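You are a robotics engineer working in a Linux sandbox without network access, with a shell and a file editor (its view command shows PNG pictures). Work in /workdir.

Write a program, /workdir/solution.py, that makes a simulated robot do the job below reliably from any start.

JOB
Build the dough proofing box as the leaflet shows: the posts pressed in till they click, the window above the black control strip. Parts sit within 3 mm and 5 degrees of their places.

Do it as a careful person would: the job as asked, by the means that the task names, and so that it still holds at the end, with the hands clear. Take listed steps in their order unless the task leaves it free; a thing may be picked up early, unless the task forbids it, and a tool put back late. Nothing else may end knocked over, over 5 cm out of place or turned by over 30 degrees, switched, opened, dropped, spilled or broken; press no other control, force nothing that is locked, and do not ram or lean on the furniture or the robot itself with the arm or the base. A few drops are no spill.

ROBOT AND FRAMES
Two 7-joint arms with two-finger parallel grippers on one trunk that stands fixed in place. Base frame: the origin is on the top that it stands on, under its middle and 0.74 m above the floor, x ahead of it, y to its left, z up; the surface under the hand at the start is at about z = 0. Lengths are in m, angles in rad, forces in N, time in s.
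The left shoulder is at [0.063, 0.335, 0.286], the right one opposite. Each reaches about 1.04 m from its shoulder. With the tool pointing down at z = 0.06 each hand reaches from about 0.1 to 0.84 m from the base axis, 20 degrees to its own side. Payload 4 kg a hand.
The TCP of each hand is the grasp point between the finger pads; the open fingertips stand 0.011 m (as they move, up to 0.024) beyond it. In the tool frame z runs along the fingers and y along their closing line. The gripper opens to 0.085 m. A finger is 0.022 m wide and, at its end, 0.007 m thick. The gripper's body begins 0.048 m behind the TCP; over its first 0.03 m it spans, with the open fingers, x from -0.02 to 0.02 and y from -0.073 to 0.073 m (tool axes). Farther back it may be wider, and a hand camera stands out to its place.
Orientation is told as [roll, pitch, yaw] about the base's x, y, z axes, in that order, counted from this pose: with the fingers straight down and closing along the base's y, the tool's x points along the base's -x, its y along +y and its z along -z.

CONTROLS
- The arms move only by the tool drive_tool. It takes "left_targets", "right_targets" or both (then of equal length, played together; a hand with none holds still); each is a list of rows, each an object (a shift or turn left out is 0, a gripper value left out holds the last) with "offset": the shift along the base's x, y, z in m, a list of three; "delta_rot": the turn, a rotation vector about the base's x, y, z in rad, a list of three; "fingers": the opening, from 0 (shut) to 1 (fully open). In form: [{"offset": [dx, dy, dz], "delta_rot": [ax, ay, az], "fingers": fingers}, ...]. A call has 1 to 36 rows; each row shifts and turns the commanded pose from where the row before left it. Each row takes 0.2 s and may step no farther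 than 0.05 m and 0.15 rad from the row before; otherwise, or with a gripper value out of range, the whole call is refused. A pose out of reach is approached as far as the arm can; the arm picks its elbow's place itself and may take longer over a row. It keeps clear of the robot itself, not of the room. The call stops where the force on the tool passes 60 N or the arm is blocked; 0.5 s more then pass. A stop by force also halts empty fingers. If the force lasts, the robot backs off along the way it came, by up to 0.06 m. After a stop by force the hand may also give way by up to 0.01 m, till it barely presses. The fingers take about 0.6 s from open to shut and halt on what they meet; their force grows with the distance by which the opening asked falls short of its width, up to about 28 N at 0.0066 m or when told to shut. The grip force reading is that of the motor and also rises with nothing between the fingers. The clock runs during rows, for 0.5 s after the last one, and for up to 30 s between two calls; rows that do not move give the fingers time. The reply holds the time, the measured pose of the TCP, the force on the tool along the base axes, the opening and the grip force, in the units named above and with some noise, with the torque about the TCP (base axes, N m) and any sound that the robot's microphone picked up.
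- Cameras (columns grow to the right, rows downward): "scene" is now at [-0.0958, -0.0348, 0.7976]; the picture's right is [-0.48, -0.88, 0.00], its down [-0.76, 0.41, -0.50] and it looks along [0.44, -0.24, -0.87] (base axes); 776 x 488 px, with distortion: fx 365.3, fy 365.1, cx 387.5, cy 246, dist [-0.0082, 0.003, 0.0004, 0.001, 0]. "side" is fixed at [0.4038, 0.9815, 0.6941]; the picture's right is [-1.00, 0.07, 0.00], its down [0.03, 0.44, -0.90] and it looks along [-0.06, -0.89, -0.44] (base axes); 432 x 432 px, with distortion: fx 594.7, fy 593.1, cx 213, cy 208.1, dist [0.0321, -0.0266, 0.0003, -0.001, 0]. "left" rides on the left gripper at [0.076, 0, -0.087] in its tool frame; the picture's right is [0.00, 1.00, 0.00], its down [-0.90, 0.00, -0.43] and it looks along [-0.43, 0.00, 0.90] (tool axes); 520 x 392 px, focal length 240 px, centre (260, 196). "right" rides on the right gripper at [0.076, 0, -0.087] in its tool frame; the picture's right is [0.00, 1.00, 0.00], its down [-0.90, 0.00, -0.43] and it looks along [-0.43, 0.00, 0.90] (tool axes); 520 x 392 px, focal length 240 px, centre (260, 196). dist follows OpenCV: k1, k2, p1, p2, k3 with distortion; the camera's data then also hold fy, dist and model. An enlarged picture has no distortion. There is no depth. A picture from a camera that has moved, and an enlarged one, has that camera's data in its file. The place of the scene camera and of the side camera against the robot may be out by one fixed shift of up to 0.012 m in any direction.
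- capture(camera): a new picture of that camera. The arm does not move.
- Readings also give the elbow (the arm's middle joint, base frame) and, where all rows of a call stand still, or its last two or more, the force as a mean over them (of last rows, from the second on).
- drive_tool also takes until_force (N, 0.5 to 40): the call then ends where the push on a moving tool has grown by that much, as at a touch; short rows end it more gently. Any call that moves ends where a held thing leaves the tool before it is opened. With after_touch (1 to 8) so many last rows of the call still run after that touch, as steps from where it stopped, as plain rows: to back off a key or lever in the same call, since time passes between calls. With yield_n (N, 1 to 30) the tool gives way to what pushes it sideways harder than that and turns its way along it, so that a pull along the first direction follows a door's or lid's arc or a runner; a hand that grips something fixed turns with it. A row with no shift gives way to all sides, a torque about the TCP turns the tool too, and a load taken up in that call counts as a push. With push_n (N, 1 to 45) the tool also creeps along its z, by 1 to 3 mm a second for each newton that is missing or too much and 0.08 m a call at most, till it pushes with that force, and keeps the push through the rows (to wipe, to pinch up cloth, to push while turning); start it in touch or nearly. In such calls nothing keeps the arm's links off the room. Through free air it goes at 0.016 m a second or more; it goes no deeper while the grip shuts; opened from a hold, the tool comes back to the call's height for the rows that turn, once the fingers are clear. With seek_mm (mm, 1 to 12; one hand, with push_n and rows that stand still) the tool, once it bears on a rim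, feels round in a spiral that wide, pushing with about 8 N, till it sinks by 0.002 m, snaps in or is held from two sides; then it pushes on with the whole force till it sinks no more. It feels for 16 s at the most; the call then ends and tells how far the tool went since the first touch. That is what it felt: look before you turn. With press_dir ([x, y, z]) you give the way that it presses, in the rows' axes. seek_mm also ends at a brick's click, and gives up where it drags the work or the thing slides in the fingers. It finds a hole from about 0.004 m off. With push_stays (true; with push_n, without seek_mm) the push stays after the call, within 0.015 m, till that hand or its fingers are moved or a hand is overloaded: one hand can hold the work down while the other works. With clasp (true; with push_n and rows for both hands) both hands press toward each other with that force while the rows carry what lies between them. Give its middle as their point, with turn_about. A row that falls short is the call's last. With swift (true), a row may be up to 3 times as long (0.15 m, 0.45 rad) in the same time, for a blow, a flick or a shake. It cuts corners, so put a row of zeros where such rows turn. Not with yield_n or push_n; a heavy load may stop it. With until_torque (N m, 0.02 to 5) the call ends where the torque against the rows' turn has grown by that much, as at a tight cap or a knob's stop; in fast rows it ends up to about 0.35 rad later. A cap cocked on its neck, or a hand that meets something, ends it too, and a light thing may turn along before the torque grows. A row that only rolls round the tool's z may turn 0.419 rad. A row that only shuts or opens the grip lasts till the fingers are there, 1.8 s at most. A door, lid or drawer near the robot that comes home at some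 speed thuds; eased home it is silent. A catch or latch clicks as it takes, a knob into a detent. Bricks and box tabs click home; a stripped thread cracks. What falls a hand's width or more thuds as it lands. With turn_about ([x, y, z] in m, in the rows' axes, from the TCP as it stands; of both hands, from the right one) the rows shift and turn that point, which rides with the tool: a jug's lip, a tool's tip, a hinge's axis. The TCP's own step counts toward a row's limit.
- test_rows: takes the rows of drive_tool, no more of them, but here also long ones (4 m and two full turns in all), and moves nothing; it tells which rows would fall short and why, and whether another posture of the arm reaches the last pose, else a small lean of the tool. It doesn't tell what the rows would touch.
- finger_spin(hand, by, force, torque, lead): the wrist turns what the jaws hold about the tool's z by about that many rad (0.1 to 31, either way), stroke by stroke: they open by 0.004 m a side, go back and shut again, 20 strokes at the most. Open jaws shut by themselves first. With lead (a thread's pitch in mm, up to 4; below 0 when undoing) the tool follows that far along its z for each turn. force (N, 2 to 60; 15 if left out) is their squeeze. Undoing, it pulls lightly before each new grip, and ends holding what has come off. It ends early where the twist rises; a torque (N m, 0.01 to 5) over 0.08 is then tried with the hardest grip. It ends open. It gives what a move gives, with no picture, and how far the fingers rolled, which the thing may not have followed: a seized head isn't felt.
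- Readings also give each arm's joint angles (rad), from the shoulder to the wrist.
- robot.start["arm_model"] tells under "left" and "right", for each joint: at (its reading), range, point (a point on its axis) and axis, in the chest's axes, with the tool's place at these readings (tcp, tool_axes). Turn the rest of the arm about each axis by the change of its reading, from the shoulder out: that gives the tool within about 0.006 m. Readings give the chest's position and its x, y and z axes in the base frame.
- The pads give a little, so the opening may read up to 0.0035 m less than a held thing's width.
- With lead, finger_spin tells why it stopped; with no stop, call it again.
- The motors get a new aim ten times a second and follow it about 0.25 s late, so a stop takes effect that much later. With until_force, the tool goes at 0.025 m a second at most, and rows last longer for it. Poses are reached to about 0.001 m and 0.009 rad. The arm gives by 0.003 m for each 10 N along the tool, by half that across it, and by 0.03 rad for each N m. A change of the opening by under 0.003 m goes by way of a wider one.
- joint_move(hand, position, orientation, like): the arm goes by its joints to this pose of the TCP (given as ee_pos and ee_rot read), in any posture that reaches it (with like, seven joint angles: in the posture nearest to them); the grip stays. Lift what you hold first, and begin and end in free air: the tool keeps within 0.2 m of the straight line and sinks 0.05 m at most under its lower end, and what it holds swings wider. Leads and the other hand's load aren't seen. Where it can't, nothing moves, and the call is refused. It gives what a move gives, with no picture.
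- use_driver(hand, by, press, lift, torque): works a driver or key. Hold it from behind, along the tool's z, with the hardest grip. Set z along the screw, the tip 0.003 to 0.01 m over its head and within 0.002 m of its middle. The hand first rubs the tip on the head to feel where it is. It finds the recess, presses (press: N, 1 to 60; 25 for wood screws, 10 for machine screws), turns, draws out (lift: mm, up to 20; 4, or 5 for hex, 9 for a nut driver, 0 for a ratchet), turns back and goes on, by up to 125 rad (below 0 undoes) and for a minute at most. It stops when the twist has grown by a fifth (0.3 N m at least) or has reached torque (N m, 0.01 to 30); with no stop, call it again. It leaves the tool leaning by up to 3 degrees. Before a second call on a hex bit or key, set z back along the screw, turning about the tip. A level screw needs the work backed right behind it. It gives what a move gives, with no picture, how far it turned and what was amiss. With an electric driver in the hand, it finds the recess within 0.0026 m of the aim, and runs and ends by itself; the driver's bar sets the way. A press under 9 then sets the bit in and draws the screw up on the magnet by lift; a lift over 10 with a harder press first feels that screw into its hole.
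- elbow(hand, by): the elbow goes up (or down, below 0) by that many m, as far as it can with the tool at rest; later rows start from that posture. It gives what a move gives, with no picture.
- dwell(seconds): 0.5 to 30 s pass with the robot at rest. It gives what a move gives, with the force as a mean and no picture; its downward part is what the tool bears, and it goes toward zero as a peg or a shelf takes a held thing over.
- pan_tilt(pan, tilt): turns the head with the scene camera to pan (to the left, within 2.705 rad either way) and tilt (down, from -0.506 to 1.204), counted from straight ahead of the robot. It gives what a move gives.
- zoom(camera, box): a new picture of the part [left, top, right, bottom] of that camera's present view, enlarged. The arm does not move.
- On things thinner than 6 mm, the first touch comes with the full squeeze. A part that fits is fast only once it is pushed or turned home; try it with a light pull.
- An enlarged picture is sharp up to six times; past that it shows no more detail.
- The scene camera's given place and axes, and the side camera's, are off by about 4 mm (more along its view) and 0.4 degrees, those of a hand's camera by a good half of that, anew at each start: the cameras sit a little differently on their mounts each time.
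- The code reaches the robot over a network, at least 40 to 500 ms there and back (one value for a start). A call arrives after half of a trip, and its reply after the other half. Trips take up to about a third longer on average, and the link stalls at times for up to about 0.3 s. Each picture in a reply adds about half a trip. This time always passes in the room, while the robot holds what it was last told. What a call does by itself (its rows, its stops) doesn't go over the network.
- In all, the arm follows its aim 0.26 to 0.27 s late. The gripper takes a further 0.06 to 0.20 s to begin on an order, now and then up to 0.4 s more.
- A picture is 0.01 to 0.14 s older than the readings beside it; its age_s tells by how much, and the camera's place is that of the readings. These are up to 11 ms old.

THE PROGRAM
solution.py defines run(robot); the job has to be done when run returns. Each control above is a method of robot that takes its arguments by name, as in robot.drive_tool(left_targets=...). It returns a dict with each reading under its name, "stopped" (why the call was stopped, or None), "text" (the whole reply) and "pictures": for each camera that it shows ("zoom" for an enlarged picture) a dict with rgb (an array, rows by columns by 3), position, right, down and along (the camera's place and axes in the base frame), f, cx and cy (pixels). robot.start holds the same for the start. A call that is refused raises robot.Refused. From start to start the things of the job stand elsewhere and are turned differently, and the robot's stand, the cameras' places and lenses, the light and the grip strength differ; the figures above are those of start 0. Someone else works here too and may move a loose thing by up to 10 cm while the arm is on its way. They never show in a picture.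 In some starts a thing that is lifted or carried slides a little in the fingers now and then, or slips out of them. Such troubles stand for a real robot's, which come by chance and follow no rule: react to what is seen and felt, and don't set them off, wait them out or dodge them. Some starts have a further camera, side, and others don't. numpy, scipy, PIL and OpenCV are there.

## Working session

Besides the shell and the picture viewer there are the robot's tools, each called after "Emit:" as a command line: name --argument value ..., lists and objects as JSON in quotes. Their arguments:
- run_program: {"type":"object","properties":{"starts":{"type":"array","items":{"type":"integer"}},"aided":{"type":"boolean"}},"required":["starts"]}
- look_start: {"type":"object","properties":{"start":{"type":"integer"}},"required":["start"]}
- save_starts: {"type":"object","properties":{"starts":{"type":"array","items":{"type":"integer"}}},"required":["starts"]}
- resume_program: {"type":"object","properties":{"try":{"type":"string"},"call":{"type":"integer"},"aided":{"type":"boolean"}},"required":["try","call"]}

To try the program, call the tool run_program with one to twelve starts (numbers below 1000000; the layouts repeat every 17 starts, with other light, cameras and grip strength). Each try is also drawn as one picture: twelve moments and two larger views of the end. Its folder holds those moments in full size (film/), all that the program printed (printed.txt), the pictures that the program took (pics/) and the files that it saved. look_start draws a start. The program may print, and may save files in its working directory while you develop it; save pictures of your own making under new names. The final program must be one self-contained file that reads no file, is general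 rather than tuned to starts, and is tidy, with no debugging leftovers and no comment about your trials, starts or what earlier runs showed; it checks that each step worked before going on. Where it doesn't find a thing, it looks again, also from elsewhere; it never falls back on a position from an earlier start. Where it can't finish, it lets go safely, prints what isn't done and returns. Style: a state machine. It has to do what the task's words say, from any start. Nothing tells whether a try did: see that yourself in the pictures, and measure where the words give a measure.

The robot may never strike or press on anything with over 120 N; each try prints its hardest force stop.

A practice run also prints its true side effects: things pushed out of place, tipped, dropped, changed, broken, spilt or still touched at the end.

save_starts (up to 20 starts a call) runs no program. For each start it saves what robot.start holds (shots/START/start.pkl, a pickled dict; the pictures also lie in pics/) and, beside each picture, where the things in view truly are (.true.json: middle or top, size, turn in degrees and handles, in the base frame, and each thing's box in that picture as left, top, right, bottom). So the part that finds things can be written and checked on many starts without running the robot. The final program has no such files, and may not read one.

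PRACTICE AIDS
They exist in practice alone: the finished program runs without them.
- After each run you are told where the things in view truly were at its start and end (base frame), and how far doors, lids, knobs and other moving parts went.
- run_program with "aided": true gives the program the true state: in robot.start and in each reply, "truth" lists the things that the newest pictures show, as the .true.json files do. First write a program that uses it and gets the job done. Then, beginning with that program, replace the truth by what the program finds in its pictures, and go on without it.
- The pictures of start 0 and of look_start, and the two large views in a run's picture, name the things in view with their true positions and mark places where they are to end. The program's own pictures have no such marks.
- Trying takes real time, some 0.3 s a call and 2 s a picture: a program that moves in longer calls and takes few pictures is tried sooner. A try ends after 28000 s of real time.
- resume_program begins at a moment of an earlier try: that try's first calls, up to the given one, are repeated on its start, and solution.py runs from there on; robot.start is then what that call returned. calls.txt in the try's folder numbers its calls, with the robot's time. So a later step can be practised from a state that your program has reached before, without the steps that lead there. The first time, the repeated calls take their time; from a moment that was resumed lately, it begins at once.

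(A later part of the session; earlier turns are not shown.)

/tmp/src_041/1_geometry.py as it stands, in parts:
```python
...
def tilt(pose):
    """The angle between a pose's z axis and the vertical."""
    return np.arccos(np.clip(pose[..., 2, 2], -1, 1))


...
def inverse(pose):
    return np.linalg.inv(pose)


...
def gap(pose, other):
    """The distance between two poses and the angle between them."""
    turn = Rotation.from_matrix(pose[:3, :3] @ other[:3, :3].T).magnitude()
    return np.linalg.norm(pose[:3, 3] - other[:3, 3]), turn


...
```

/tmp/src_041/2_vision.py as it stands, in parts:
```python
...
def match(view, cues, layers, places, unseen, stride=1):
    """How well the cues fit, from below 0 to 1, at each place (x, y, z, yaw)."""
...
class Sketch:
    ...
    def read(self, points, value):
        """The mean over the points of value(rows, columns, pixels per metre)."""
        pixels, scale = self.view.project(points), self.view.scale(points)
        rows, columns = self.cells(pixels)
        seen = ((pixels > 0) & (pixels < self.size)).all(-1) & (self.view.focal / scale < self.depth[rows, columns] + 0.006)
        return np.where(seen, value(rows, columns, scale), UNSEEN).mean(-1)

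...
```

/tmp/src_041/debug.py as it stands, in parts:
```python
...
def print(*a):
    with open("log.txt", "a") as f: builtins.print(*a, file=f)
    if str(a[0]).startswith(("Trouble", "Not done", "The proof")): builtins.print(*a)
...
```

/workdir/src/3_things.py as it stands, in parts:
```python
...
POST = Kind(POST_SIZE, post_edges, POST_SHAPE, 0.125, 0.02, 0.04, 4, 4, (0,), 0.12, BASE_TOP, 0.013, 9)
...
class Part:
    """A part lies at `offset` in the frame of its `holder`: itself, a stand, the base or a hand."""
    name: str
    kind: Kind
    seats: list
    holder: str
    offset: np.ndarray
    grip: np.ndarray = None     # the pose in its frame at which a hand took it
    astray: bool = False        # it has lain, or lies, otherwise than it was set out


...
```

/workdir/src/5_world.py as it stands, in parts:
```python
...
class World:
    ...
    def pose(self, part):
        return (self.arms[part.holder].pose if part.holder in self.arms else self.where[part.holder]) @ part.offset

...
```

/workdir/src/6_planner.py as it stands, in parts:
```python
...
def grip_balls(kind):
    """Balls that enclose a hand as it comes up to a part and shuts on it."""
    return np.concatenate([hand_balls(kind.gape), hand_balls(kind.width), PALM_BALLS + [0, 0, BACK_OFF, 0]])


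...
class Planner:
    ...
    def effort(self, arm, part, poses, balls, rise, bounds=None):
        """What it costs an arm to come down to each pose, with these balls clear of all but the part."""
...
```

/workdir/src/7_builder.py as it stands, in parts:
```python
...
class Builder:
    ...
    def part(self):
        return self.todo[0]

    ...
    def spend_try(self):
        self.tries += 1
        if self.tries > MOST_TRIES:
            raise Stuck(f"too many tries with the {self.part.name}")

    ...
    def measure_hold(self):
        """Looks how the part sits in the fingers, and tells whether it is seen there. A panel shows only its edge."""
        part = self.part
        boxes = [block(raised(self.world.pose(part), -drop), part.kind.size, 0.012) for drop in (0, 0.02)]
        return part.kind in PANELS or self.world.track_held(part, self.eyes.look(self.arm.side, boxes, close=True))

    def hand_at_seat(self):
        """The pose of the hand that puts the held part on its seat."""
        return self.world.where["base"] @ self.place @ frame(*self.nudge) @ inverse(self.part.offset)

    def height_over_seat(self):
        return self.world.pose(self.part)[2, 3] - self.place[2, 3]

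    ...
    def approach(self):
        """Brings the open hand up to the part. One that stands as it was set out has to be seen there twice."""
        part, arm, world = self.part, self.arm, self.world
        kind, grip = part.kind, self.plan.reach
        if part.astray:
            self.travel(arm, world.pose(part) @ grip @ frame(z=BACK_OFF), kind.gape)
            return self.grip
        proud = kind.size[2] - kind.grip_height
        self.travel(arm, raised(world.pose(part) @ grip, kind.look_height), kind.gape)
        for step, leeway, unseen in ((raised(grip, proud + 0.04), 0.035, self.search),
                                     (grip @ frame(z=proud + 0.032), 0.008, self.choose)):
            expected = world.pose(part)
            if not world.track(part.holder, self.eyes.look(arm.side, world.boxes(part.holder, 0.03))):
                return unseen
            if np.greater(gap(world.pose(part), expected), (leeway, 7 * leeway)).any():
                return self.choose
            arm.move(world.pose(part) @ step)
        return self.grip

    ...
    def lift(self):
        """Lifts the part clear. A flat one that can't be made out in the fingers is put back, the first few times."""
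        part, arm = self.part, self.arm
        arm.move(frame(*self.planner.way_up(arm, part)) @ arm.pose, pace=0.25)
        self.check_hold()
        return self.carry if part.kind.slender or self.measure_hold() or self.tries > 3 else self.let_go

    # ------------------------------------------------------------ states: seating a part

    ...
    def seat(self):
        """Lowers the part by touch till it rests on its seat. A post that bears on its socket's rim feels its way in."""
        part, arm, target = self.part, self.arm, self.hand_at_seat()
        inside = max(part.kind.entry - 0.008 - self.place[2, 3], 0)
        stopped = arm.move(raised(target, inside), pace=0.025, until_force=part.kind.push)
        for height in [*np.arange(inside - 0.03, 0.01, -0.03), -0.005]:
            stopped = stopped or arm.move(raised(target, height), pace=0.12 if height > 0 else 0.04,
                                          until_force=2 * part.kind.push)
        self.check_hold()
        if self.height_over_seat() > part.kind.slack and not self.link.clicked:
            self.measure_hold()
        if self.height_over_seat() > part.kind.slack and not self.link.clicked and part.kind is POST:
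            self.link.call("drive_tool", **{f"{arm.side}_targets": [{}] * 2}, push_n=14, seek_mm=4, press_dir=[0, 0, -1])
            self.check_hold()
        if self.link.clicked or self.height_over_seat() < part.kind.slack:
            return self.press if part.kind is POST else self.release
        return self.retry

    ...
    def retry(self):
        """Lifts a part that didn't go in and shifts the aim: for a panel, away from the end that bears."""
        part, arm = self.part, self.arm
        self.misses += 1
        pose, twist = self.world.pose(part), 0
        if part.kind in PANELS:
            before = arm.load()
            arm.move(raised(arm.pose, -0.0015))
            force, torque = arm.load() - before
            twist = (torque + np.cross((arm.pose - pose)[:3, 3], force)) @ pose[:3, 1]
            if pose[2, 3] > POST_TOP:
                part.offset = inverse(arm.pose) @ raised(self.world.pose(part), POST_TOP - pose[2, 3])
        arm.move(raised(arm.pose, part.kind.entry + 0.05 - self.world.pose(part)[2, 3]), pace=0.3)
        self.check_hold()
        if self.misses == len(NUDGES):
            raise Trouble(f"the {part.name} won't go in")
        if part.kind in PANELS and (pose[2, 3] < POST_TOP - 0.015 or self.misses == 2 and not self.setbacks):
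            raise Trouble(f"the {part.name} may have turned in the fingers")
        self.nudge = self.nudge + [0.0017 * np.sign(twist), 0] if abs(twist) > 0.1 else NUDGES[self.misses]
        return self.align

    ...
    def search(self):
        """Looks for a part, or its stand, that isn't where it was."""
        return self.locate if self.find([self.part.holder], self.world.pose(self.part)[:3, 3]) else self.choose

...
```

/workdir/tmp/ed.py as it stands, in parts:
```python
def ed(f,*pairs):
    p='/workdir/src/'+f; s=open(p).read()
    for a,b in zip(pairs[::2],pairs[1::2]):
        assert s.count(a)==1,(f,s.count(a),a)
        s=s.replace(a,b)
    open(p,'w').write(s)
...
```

```bash
cd /workdir; cat > tmp/x.py <<'E'
exec(open('tmp/ed.py').read())
ed('7_builder.py',
'''            if np.greater(gap(world.pose(part), expected), (leeway, 7 * leeway)).any():
                return self.choose
''','''            effort = self.planner.effort(arm, part, world.pose(part) @ grip, grip_balls(kind), kind.rise)
            if np.isinf(effort) or np.greater(gap(world.pose(part), expected), (leeway, 7 * leeway)).any():
                return self.choose
''',
'''        self.measure_hold()
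        self.aim = (arm, self.hand_at_seat())
''','''        expected = part.offset
        self.measure_hold()
        if tilt(inverse(expected) @ part.offset) > 0.15:
            self.spend_try()
            return self.carry
        self.aim = (arm, self.hand_at_seat())
''',
'''        """Lowers the part by touch till it rests on its seat. A post that bears on its socket's rim feels its way in."""
''','''        """Lowers the part by touch till it rests on its seat. A post that stops without a click feels its way in."""
''',
'''        if self.height_over_seat() > part.kind.slack and not self.link.clicked and part.kind is POST:
''','''        if part.kind is POST and not self.link.clicked:
''',
'''        self.misses += 1
''','''        self.misses += 1
        part.astray |= part.kind is POST
''')
ed('3_things.py','# it has lain, or lies, otherwise than it was set out','# it has lain, or been jolted, otherwise than it was set out')
E
python3 tmp/x.py; grep -n "astray" src/[1-7]*.py | cut -c1-170; grep -n "def tilt" -A4 src/1_geometry.py; bash tmp/lg.sh 041_start91 286 345 | grep -v "find \|measure base" | cut -c1-150; grep -c "seek" runs/04*/log.txt | head -3; grep -h "seek\|felt\|sank" runs/0[34]*/log.txt | cut -c1-220 | head
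```

```text
src/3_things.py:321:    astray: bool = False        # it has lain, or been jolted, otherwise than it was set out
src/5_world.py:225:        prior = (0.003, 0.0003, 0.003, spin, 0.04, 0.005) if part.astray else (0.001, 0.0003, 0.002, spin, 0.005, 0.005)
src/5_world.py:226:        rises = np.arange(0.02 if part.astray else 0.004, -0.03, -0.004)
src/5_world.py:313:        part.holder, part.offset, part.astray = part.name, np.eye(4), part.kind.slender or not level
src/6_planner.py:179:        if part.kind.slender and part.astray:
src/6_planner.py:242:        in_stand = part.kind.slender and not part.astray
src/7_builder.py:125:        self.setbacks, self.unsure = 0, self.part.astray
src/7_builder.py:258:        if part.astray:
src/7_builder.py:278:            return self.locate if part.astray or len(self.planner.failed) > 1 else self.choose
src/7_builder.py:376:        part.astray |= part.kind is POST
src/7_builder.py:432:    # ------------------------------------------------------------ states: a part that has gone astray
src/7_builder.py:584:        if part.astray or part.holder == "base":
52:def tilt(pose):
53-    """The angle between a pose's z axis and the vertical."""
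54-    return np.arccos(np.clip(pose[..., 2, 2], -1, 1))
55-
56-
#288 t=633 ALIGN post 4
 #290 hold 0.91 nominal TE(0.5 -1.2 0.3 y0.6) fit TE(1.0 -1.8 9.5 y0.7) p0.1
 #292 r (0.1366 -0.0699 0.1748 y-0.2 p-1.7) F [-0.2, 0.2, 0.0] T [0.01, -0.01, 0.02] op 0.0201 
 #296 r (0.1358 -0.0690 0.1611 y-0.2 p-1.7) F [-0.1, 0.1, -0.9] T [-0.01, -0.02, 0.02] op 0.0201 
 #297 r (0.1356 -0.0685 0.1581 y-0.2 p-1.7) F [-0.2, 0.8, 1.5] T [0.01, -0.03, 0.0] op 0.0201 TOUCH 
 over seat 10.0 False
#297 t=650 PRESS post 4
 #298 r (0.1352 -0.0681 0.1581 y-0.2 p-1.7) F [-0.8, -0.9, 0.7] T [-0.01, 0.01, -0.01] op 0.0201 TOUCH 
 #299 r (0.1352 -0.0681 0.1581 y-0.7 p-1.8) F [0.0, -0.1, 0.7] T [0.01, -0.03, 0.0] op 0.0201 TOUCH 
 #300 r (0.1360 -0.0690 0.1573 y-0.7 p-1.3) F [0.5, -0.2, 0.3] T [0.01, -0.01, -0.02] op 0.0201 TOUCH 
 over seat 9.1 False
#300 t=657 RETRY post 4
 nudge [0. 0.] aim error [-0.0389 0.501 ]
#301 t=660 ALIGN post 4
 #303 hold 0.83 nominal TE(-0.2 -0.8 2.9 y-0.3 tilt1) fit TE(0.6 -1.4 14.3 y-0.2 tilt1) p0.2
 #305 r (0.1359 -0.0688 0.1771 y-0.2 p-1.8) F [0.4, 0.6, 1.2] T [0.02, 0.02, -0.02] op 0.0201 
 #309 r (0.1369 -0.0692 0.1628 y-0.2 p-1.4) F [-0.4, -0.4, -0.6] T [0.02, -0.01, 0.01] op 0.0201 
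 #310 r (0.1354 -0.0687 0.1554 y-0.1 p-1.9) F [0.0, 0.2, 0.6] T [0.01, -0.01, 0.01] op 0.0201 TOUCH 
 over seat 5.0 False
#310 t=678 PRESS post 4
 #311 r (0.1357 -0.0701 0.1554 y-0.2 p-1.4) F [0.3, -1.0, 0.8] T [-0.05, -0.02, 0.01] op 0.0201 TOUCH 
 #312 r (0.1354 -0.0699 0.1554 y-0.1 p-1.6) F [0.2, 0.7, -0.3] T [0.03, -0.01, -0.01] op 0.0201 TOUCH 
 #313 r (0.1352 -0.0682 0.1493 y-0.6 p-1.7) F [-3.9, -3.7, 32.0] T [-0.36, 0.04, -0.04] op 0.0201 
 over seat -1.1 False
#313 t=685 RETRY post 4
 nudge [2. 0.] aim error [-0.8456 0.2963]
#314 t=688 ALIGN post 4
 #316 hold 0.76 nominal TE(-0.2 -1.0 9.4 y-0.4 tilt2) fit TE(0.7 -1.2 16.6 y-0.3 tilt2) p0.2
 #318 r (0.1350 -0.0677 0.1730 y-0.1 p-2.8) F [0.0, -0.8, 0.6] T [0.01, -0.02, 0.0] op 0.0201 
 #322 r (0.1344 -0.0664 0.1572 y-0.1 p-2.8) F [0.7, 0.7, -0.2] T [-0.03, -0.02, -0.01] op 0.0201 
 #323 r (0.1349 -0.0666 0.1502 y-0.6 p-2.9) F [0.2, -0.1, 1.1] T [0.0, -0.03, 0.02] op 0.0201 TOUCH 
 over seat 4.1 False
#323 t=706 PRESS post 4
 #324 r (0.1345 -0.0668 0.1502 y-0.5 p-3.1) F [-0.2, -0.7, 1.0] T [-0.06, 0.04, 0.02] op 0.0201 TOUCH 
 #325 r (0.1354 -0.0663 0.1501 y-0.6 p-3.1) F [0.6, 0.0, 2.3] T [-0.03, 0.03, -0.01] op 0.0201 TOUCH 
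 #326 r (0.1366 -0.0654 0.1461 y-0.5 p-3.5) F [-0.4, -0.7, 2.9] T [-0.03, 0.01, -0.01] op 0.0201 TOUCH 
 over seat 0.0 False
#326 t=713 RETRY post 4
 nudge [-2. 0.] aim error [ 4.3503 -3.8583]
#327 t=716 ALIGN post 4
 #329 hold 0.64 UNSEEN nominal TE(-0.3 -0.1 13.1 y0.5 tilt2) fit TE(0.6 -0.2 20.3 y0.5 tilt2) p0.2
 #331 r (0.1347 -0.0713 0.1719 y-0.4 p-2.8) F [0.0, -0.6, -0.8] T [-0.01, -0.02, -0.02] op 0.0201 
 #332 r (0.1352 -0.0716 0.1577 y0.1 p-2.8) F [0.1, 0.5, 0.1] T [-0.02, -0.01, -0.03] op 0.0201 
 #333 r (0.1345 -0.0696 0.1400 y-0.4 p-2.5) F [-2.3, 1.4, 0.0] T [0.09, 0.28, -0.03] op 0.0201 
 over seat -6.1 False
#333 t=729 PRESS post 4
 #334 r (0.1346 -0.0699 0.1297 y-0.4 p-2.5) F [-3.2, 1.0, 1.4] T [0.11, 0.3, -0.02] op 0.0201 
 #335 r (0.1352 -0.0699 0.1262 y-0.3 p-2.9) F [-0.6, 1.6, 0.2] T [0.04, 0.03, 0.07] op 0.0201 TOUCH [('heard', 'snap')]
 over seat -19.9 True
 #336 r (0.1352 -0.0699 0.1262 y-0.3 p-2.9) F [0.5, 0.3, 0.2] T [0.02, -0.02, 0.0] op 0.0399 
 placed post 4 TE(0.4 -0.1 0.5 y0.2) fit 0.93/239 [-0.7 -0.5 0.1 2.4]
 plan Fetch left cost 2.08 reach(0.0000 0.1060 y0.0) grip(0.0000 0.1060 y0.0) 
#338 t=739 APPROACH back panel
 #343 measure panel stand 0.97/60 w0.95 [ 4.1 2.5 -0.6 -34.2] TE(0.7 0.1 0.6 y0.6)
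 #343 measure panel stand 0.97/59 w0.94 [ 0.1 -0.7 -0.4 41.6] TE(0.7 0.1 0.4 y0.6)
 #345 measure panel stand 0.94/30 w0.71 [ 1.2 0.2 -0. 0.1] TE(-0.5 -0.2 0.0 y0.6)
 #345 measure panel stand 0.94/30 w0.71 [-0.2 0.1 0. 0.1] TE(-0.5 -0.2 -0.0 y0.6)
runs/040_start78/log.txt:0
runs/041_start86/log.txt:0
runs/041_start87/log.txt:0
      #210 r (0.1137 -0.5137 0.1399 y-38.3 p8.2) F [-0.2, -0.4, 0.3] T [-0.03, 0.0, 0.01] op 0.0199 stopped in row 2 (right hand): it sank and bears again, or is held fro [('left_mean force', [0.0, -0.01, 0.03]), ('right
      #197 r (0.2574 0.1922 0.0868 y123.2 p-77.4) F [0.0, 0.5, 0.2] T [0.07, 0.0, 0.01] op 0.0199 stopped in row 2 (right hand): it sank and bears again, or is held fro [('left_mean force', [0.1, 0.11, 0.1]), ('right_mea
      #249 l (0.1261 0.1371 0.1390 y-57.4 p-0.3) F [-0.6, -1.1, -1.1] T [-0.04, -0.02, -0.05] op 0.0199 stopped in row 2 (left hand): it sank and bears again, or is held from [('left_mean force', [0.29, 0.92, 6.26]), ('r
      #203 l (0.3146 -0.1647 0.1388 y-53.3 p-0.2) F [0.8, 1.0, -0.1] T [0.01, -0.07, 0.02] op 0.0201 stopped in row 2 (left hand): it sank and bears again, or is held from [('left_mean force', [-0.2, 2.05, 2.45]), ('righ
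      #200 l (0.4080 -0.2358 0.1506 y105.8 p63.5) F [-0.3, -1.0, -0.9] T [-0.15, 0.02, 0.03] op 0.02 stopped in row 2 (left hand): it sank and bears again, or is held from [('left_mean force', [-0.18, 0.38, 6.74]), ('rig
      #253 r (0.4530 -0.3892 0.1392 y15.8 p0.7) F [0.3, -0.2, 1.2] T [-0.01, -0.01, -0.04] op 0.0198 stopped in row 2 (right hand): it sank and bears again, or is held fro [('left_mean force', [-0.08, 0.07, -0.02]), ('ri
      #210 l (0.3748 -0.1320 0.1390 y-27.9 p0.1) F [0.0, 1.0, 2.0] T [0.0, -0.04, 0.02] op 0.02 stopped in row 2 (left hand): it sank and bears again, or is held from [('left_mean force', [-1.01, 2.28, 3.32]), ('right_me
```

```bash
cd /workdir; python3 - <<'E'
import glob,re,collections,numpy as np
F=collections.defaultdict(list)
for f in sorted(glob.glob('runs/04[12]*/log.txt')):
    st='';part='';k=f.split('/')[1][-4:]
    L=open(f).read().split('\n')
    for i,l in enumerate(L):
        m=re.match(r'#(\d+) t=\d+ real=\d+ (\w+) (.*)',l)
        if m: n,st,part=m.groups(); continue
        m=re.search(r'find (.*) None ([-\d.]+) (NO)?',l)
        if m and st=='SURVEY': F['survey %s %s'%(m[1],'no' if m[3] else 'yes')].append((float(m[2])*(-1 if m[3] else 1),k))
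        m=re.search(r'mount (\w+) (.*) (True|False) ([\d.]+)/',l)
        if m: F['mount %s %s'%(m[2],m[3])].append((float(m[4]),k))
        m=re.search(r'measure base ([\d.]+)/(\d+)',l)
        if m and st=='ALIGN': F['align base'].append((float(m[1]),k+' '+part+' '+m[2]))
        m=re.search(r'hold ([\d.]+)',l)
        if m and 'panel' not in part and part!='window': F['hold %s %s'%(st,part.split()[0])].append((float(m[1]),k))
        m=re.search(r'tamp (\w+) ([-\d.]+)',l)
        if m: F['tamp -abs'].append((-abs(float(m[2])),k))
        m=re.search(r'placed (pan|rack|lid).* fit ([\d.]+)/\d+ \[(.*)\]',l)
        if m: v=np.array(m[3].split(),float); F['placed '+m[1]].append((float(m[2]),k)); F['off '+m[1]].append((-round(np.hypot(*v[:2]),1),k))
        m=re.search(r'over seat ([-\d.]+) (\w+)',l)
        if m and st=='SEAT' and ('panel' in part or part=='window'): F['panel seat first'].append((-float(m[1]),k+' '+part))
for k,v in sorted(F.items()): v.sort(); print(k,len(v),v[:(10 if 'panel seat' in k else 4)])
E
```

```text
align base 206 [(0.0, 'rt95 post 1 0'), (0.67, '1014 window 46'), (0.69, 'rt91 window 44'), (0.71, '1006 window 102')]
hold ALIGN lid 18 [(0.94, '1012'), (0.99, 'rt97'), (1.0, '1005'), (1.0, '1006')]
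hold ALIGN pan 20 [(0.59, 'rt87'), (0.75, 'rt89'), (0.79, 'rt98'), (0.85, '1007')]
hold ALIGN post 86 [(0.17, '1011'), (0.39, '1011'), (0.43, '1011'), (0.56, '1011')]
hold ALIGN rack 20 [(0.84, 'rt91'), (0.88, 'rt99'), (0.91, '1012'), (0.94, '1007')]
hold HAND_OVER post 2 [(0.64, 'rt91'), (0.86, 'rt91')]
hold LIFT lid 20 [(0.97, '1006'), (0.97, '1007'), (0.97, '1010'), (1.0, '1005')]
hold LIFT pan 24 [(0.43, 'rt87'), (0.71, 'rt89'), (0.8, '1007'), (0.8, 'rt89')]
hold LIFT rack 23 [(0.71, 'rt89'), (0.75, '1007'), (0.87, 'rt91'), (0.88, '1016')]
hold SEAT lid 1 [(0.81, '1008')]
hold SEAT post 3 [(0.81, 'rt95'), (0.88, '1008'), (0.94, 'rt95')]
mount base True 40 [(0.99, '1006'), (0.99, '1009'), (0.99, '1010'), (0.99, '1010')]
off lid 17 [(np.float64(-2.2), '1008'), (np.float64(-1.3), 'rt86'), (np.float64(-1.2), '1007'), (np.float64(-1.2), '1014')]
off pan 20 [(np.float64(-1.8), 'rt87'), (np.float64(-1.2), 'rt97'), (np.float64(-1.1), '1016'), (np.float64(-0.9), '1007')]
off rack 20 [(np.float64(-1.6), '1006'), (np.float64(-1.4), '1011'), (np.float64(-1.2), '1013'), (np.float64(-1.2), 'rt87')]
panel seat first 80 [(-121.4, 'rt97 window'), (-119.7, '1005 side panel 2'), (-113.2, '1005 side panel 2'), (-113.1, 'rt99 back panel'), (-113.0, 'rt97 side panel 2'), (-112.5, 'rt95 side panel 2'), (-112.4, 'rt87 side panel 2'), (-112.3, '1005 window'), (-109.7, 'rt99 back panel'), (-91.7, 'rt99 back panel')]
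placed lid 17 [(1.0, '1005'), (1.0, '1006'), (1.0, '1007'), (1.0, '1008')]
placed pan 20 [(0.91, '1012'), (0.91, 'rt97'), (0.93, 'rt86'), (0.93, 'rt95')]
placed rack 20 [(1.0, '1005'), (1.0, '1006'), (1.0, '1007'), (1.0, '1008')]
survey base no 6 [(-0.54, 'rt97'), (-0.53, '1015'), (-0.46, '1015'), (-0.45, 'rt97')]
survey base yes 20 [(0.72, 'rt89'), (0.78, '1007'), (0.78, 'rt86'), (0.78, 'rt99')]
survey lid no 6 [(-0.54, '1013'), (-0.5, 'rt97'), (-0.47, 'rt95'), (-0.46, '1012')]
survey lid yes 20 [(0.68, '1007'), (0.69, 'rt89'), (0.79, 'rt97'), (0.8, '1011')]
survey pan no 12 [(-0.54, '1012'), (-0.5, '1015'), (-0.48, 'rt89'), (-0.46, '1007')]
survey pan yes 20 [(0.68, '1012'), (0.68, '1013'), (0.7, '1015'), (0.7, 'rt97')]
survey panel stand no 4 [(-0.52, 'rt99'), (-0.35, 'rt99'), (-0.34, 'rt99'), (-0.32, 'rt99')]
survey panel stand yes 20 [(0.61, 'rt99'), (0.63, '1007'), (0.64, '1006'), (0.64, 'rt86')]
survey post stand yes 20 [(0.66, '1008'), (0.75, '1006'), (0.79, '1005'), (0.79, 'rt86')]
survey rack yes 20 [(0.57, 'rt89'), (0.64, '1007'), (0.67, '1015'), (0.7, 'rt97')]
tamp -abs 70 [(-1.6, 'rt97'), (-0.9, '1005'), (-0.9, 'rt87'), (-0.9, 'rt97')]
```

```bash
cd /workdir; cat tmp/inj3.py
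```

```text
LIMIT = 950
DROPS = None
@hook(Link, "call")
def _(old, self, control, **a):
    global DROPS, RNG
    if DROPS is None:
        RNG = np.random.default_rng(int(np.asarray(self.robot.start["pictures"]["scene"]["rgb"]).sum()) % 99991 if self.robot.start.get("pictures") else 1)
        DROPS = [*RNG.choice(["back panel", "side panel 1", "side panel 2", "window"], 2, replace=False), RNG.choice(["post 1", "post 2", "post 3", "post 4"]), RNG.choice(["pan", "rack", "lid", "lid"])]
    b = D.b
    if control == "drive_tool" and D.state == "carry" and b.part.name in DROPS and b.arm.side + "_targets" in a:
        key = b.arm.side + "_targets"; rows = a[key]
        if len(rows) > 6:
            DROPS.remove(b.part.name); k = int(1 + RNG.uniform() ** 1.5 * (len(rows) - 2))
            print("INJECT", b.part.name, k, "of", len(rows))
            rows = [dict(r) for r in rows[:k + 4]]; rows[k]["fingers"] = min(1.0, b.part.kind.width / 0.085 + 0.35)
            old(self, control, **{key: rows + [{}] * (len(rows) < 36)})
            r = old(self, control, **{key: [{"fingers": 0.0}]}); r["stopped"] = "injected"
            return r
    return old(self, control, **a)
```

```bash
cd /workdir && ls && ls src tmp | head -100 && cat build.sh && wc -l src/*.py
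```

```text
build.sh
pics
runs
shots
solution.py
src
start0
tmp
src:
1_geometry.py
2_vision.py
3_things.py
4_arm.py
5_world.py
6_planner.py
7_builder.py
debug.py

tmp:
a.png
b.png
ba.py
common.py
d13.py
dim.py
dls.py
e1.py
e2.py
e3.py
e4.py
e5.py
e6.py
e7.py
e8.py
ed.py
es.py
ev.py
fake.py
holds.py
hp.pk
hp.py
hp2.py
inj.py
inj2.py
inj3.py
kin.py
lay.py
lg.sh
lib.py
lint.py
loc.py
m0.png
m1.png
m2.png
mm.py
mont.py
mp.py
o1.txt
o2.txt
one.py
pk.py
pl.sh
plot.py
pm.py
rect.py
rest.py
rests.pk
s0.png
s1.png
s10.png
s11.png
s12.png
s13.png
s14.png
s15.png
s16.png
s17.png
s18.png
s19.png
s2.png
s20.png
s21.png
s22.png
s23.png
s24.png
s25.png
s26.png
s27.png
s28.png
s29.png
s3.png
s30.png
s31.png
s32.png
s33.png
s4.png
s5.png
s6.png
s7.png
s8.png
s9.png
show.py
sm.sh
sm2.sh
st.py
t.py
t1.py
tb.py
#!/bin/bash
# build.sh [clean | extra.py [state.pk ...]]
cd /workdir; cat src/[1-9]_*.py > solution.py
if [ "$1" != clean ]; then cat src/debug.py >> solution.py
  for a in "$@"; do case $a in *.py) cat $a >> solution.py;; *.pk) echo "RESUME = globals().get('RESUME', []) + ['$(base64 -w0 $a)']" >> solution.py;; esac; done
fi
python3 -c "import solution" && wc -l solution.py
   180 src/1_geometry.py
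   364 src/2_vision.py
   348 src/3_things.py
   318 src/4_arm.py
   327 src/5_world.py
   325 src/6_planner.py
   605 src/7_builder.py
   138 src/debug.py
  2605 total
```

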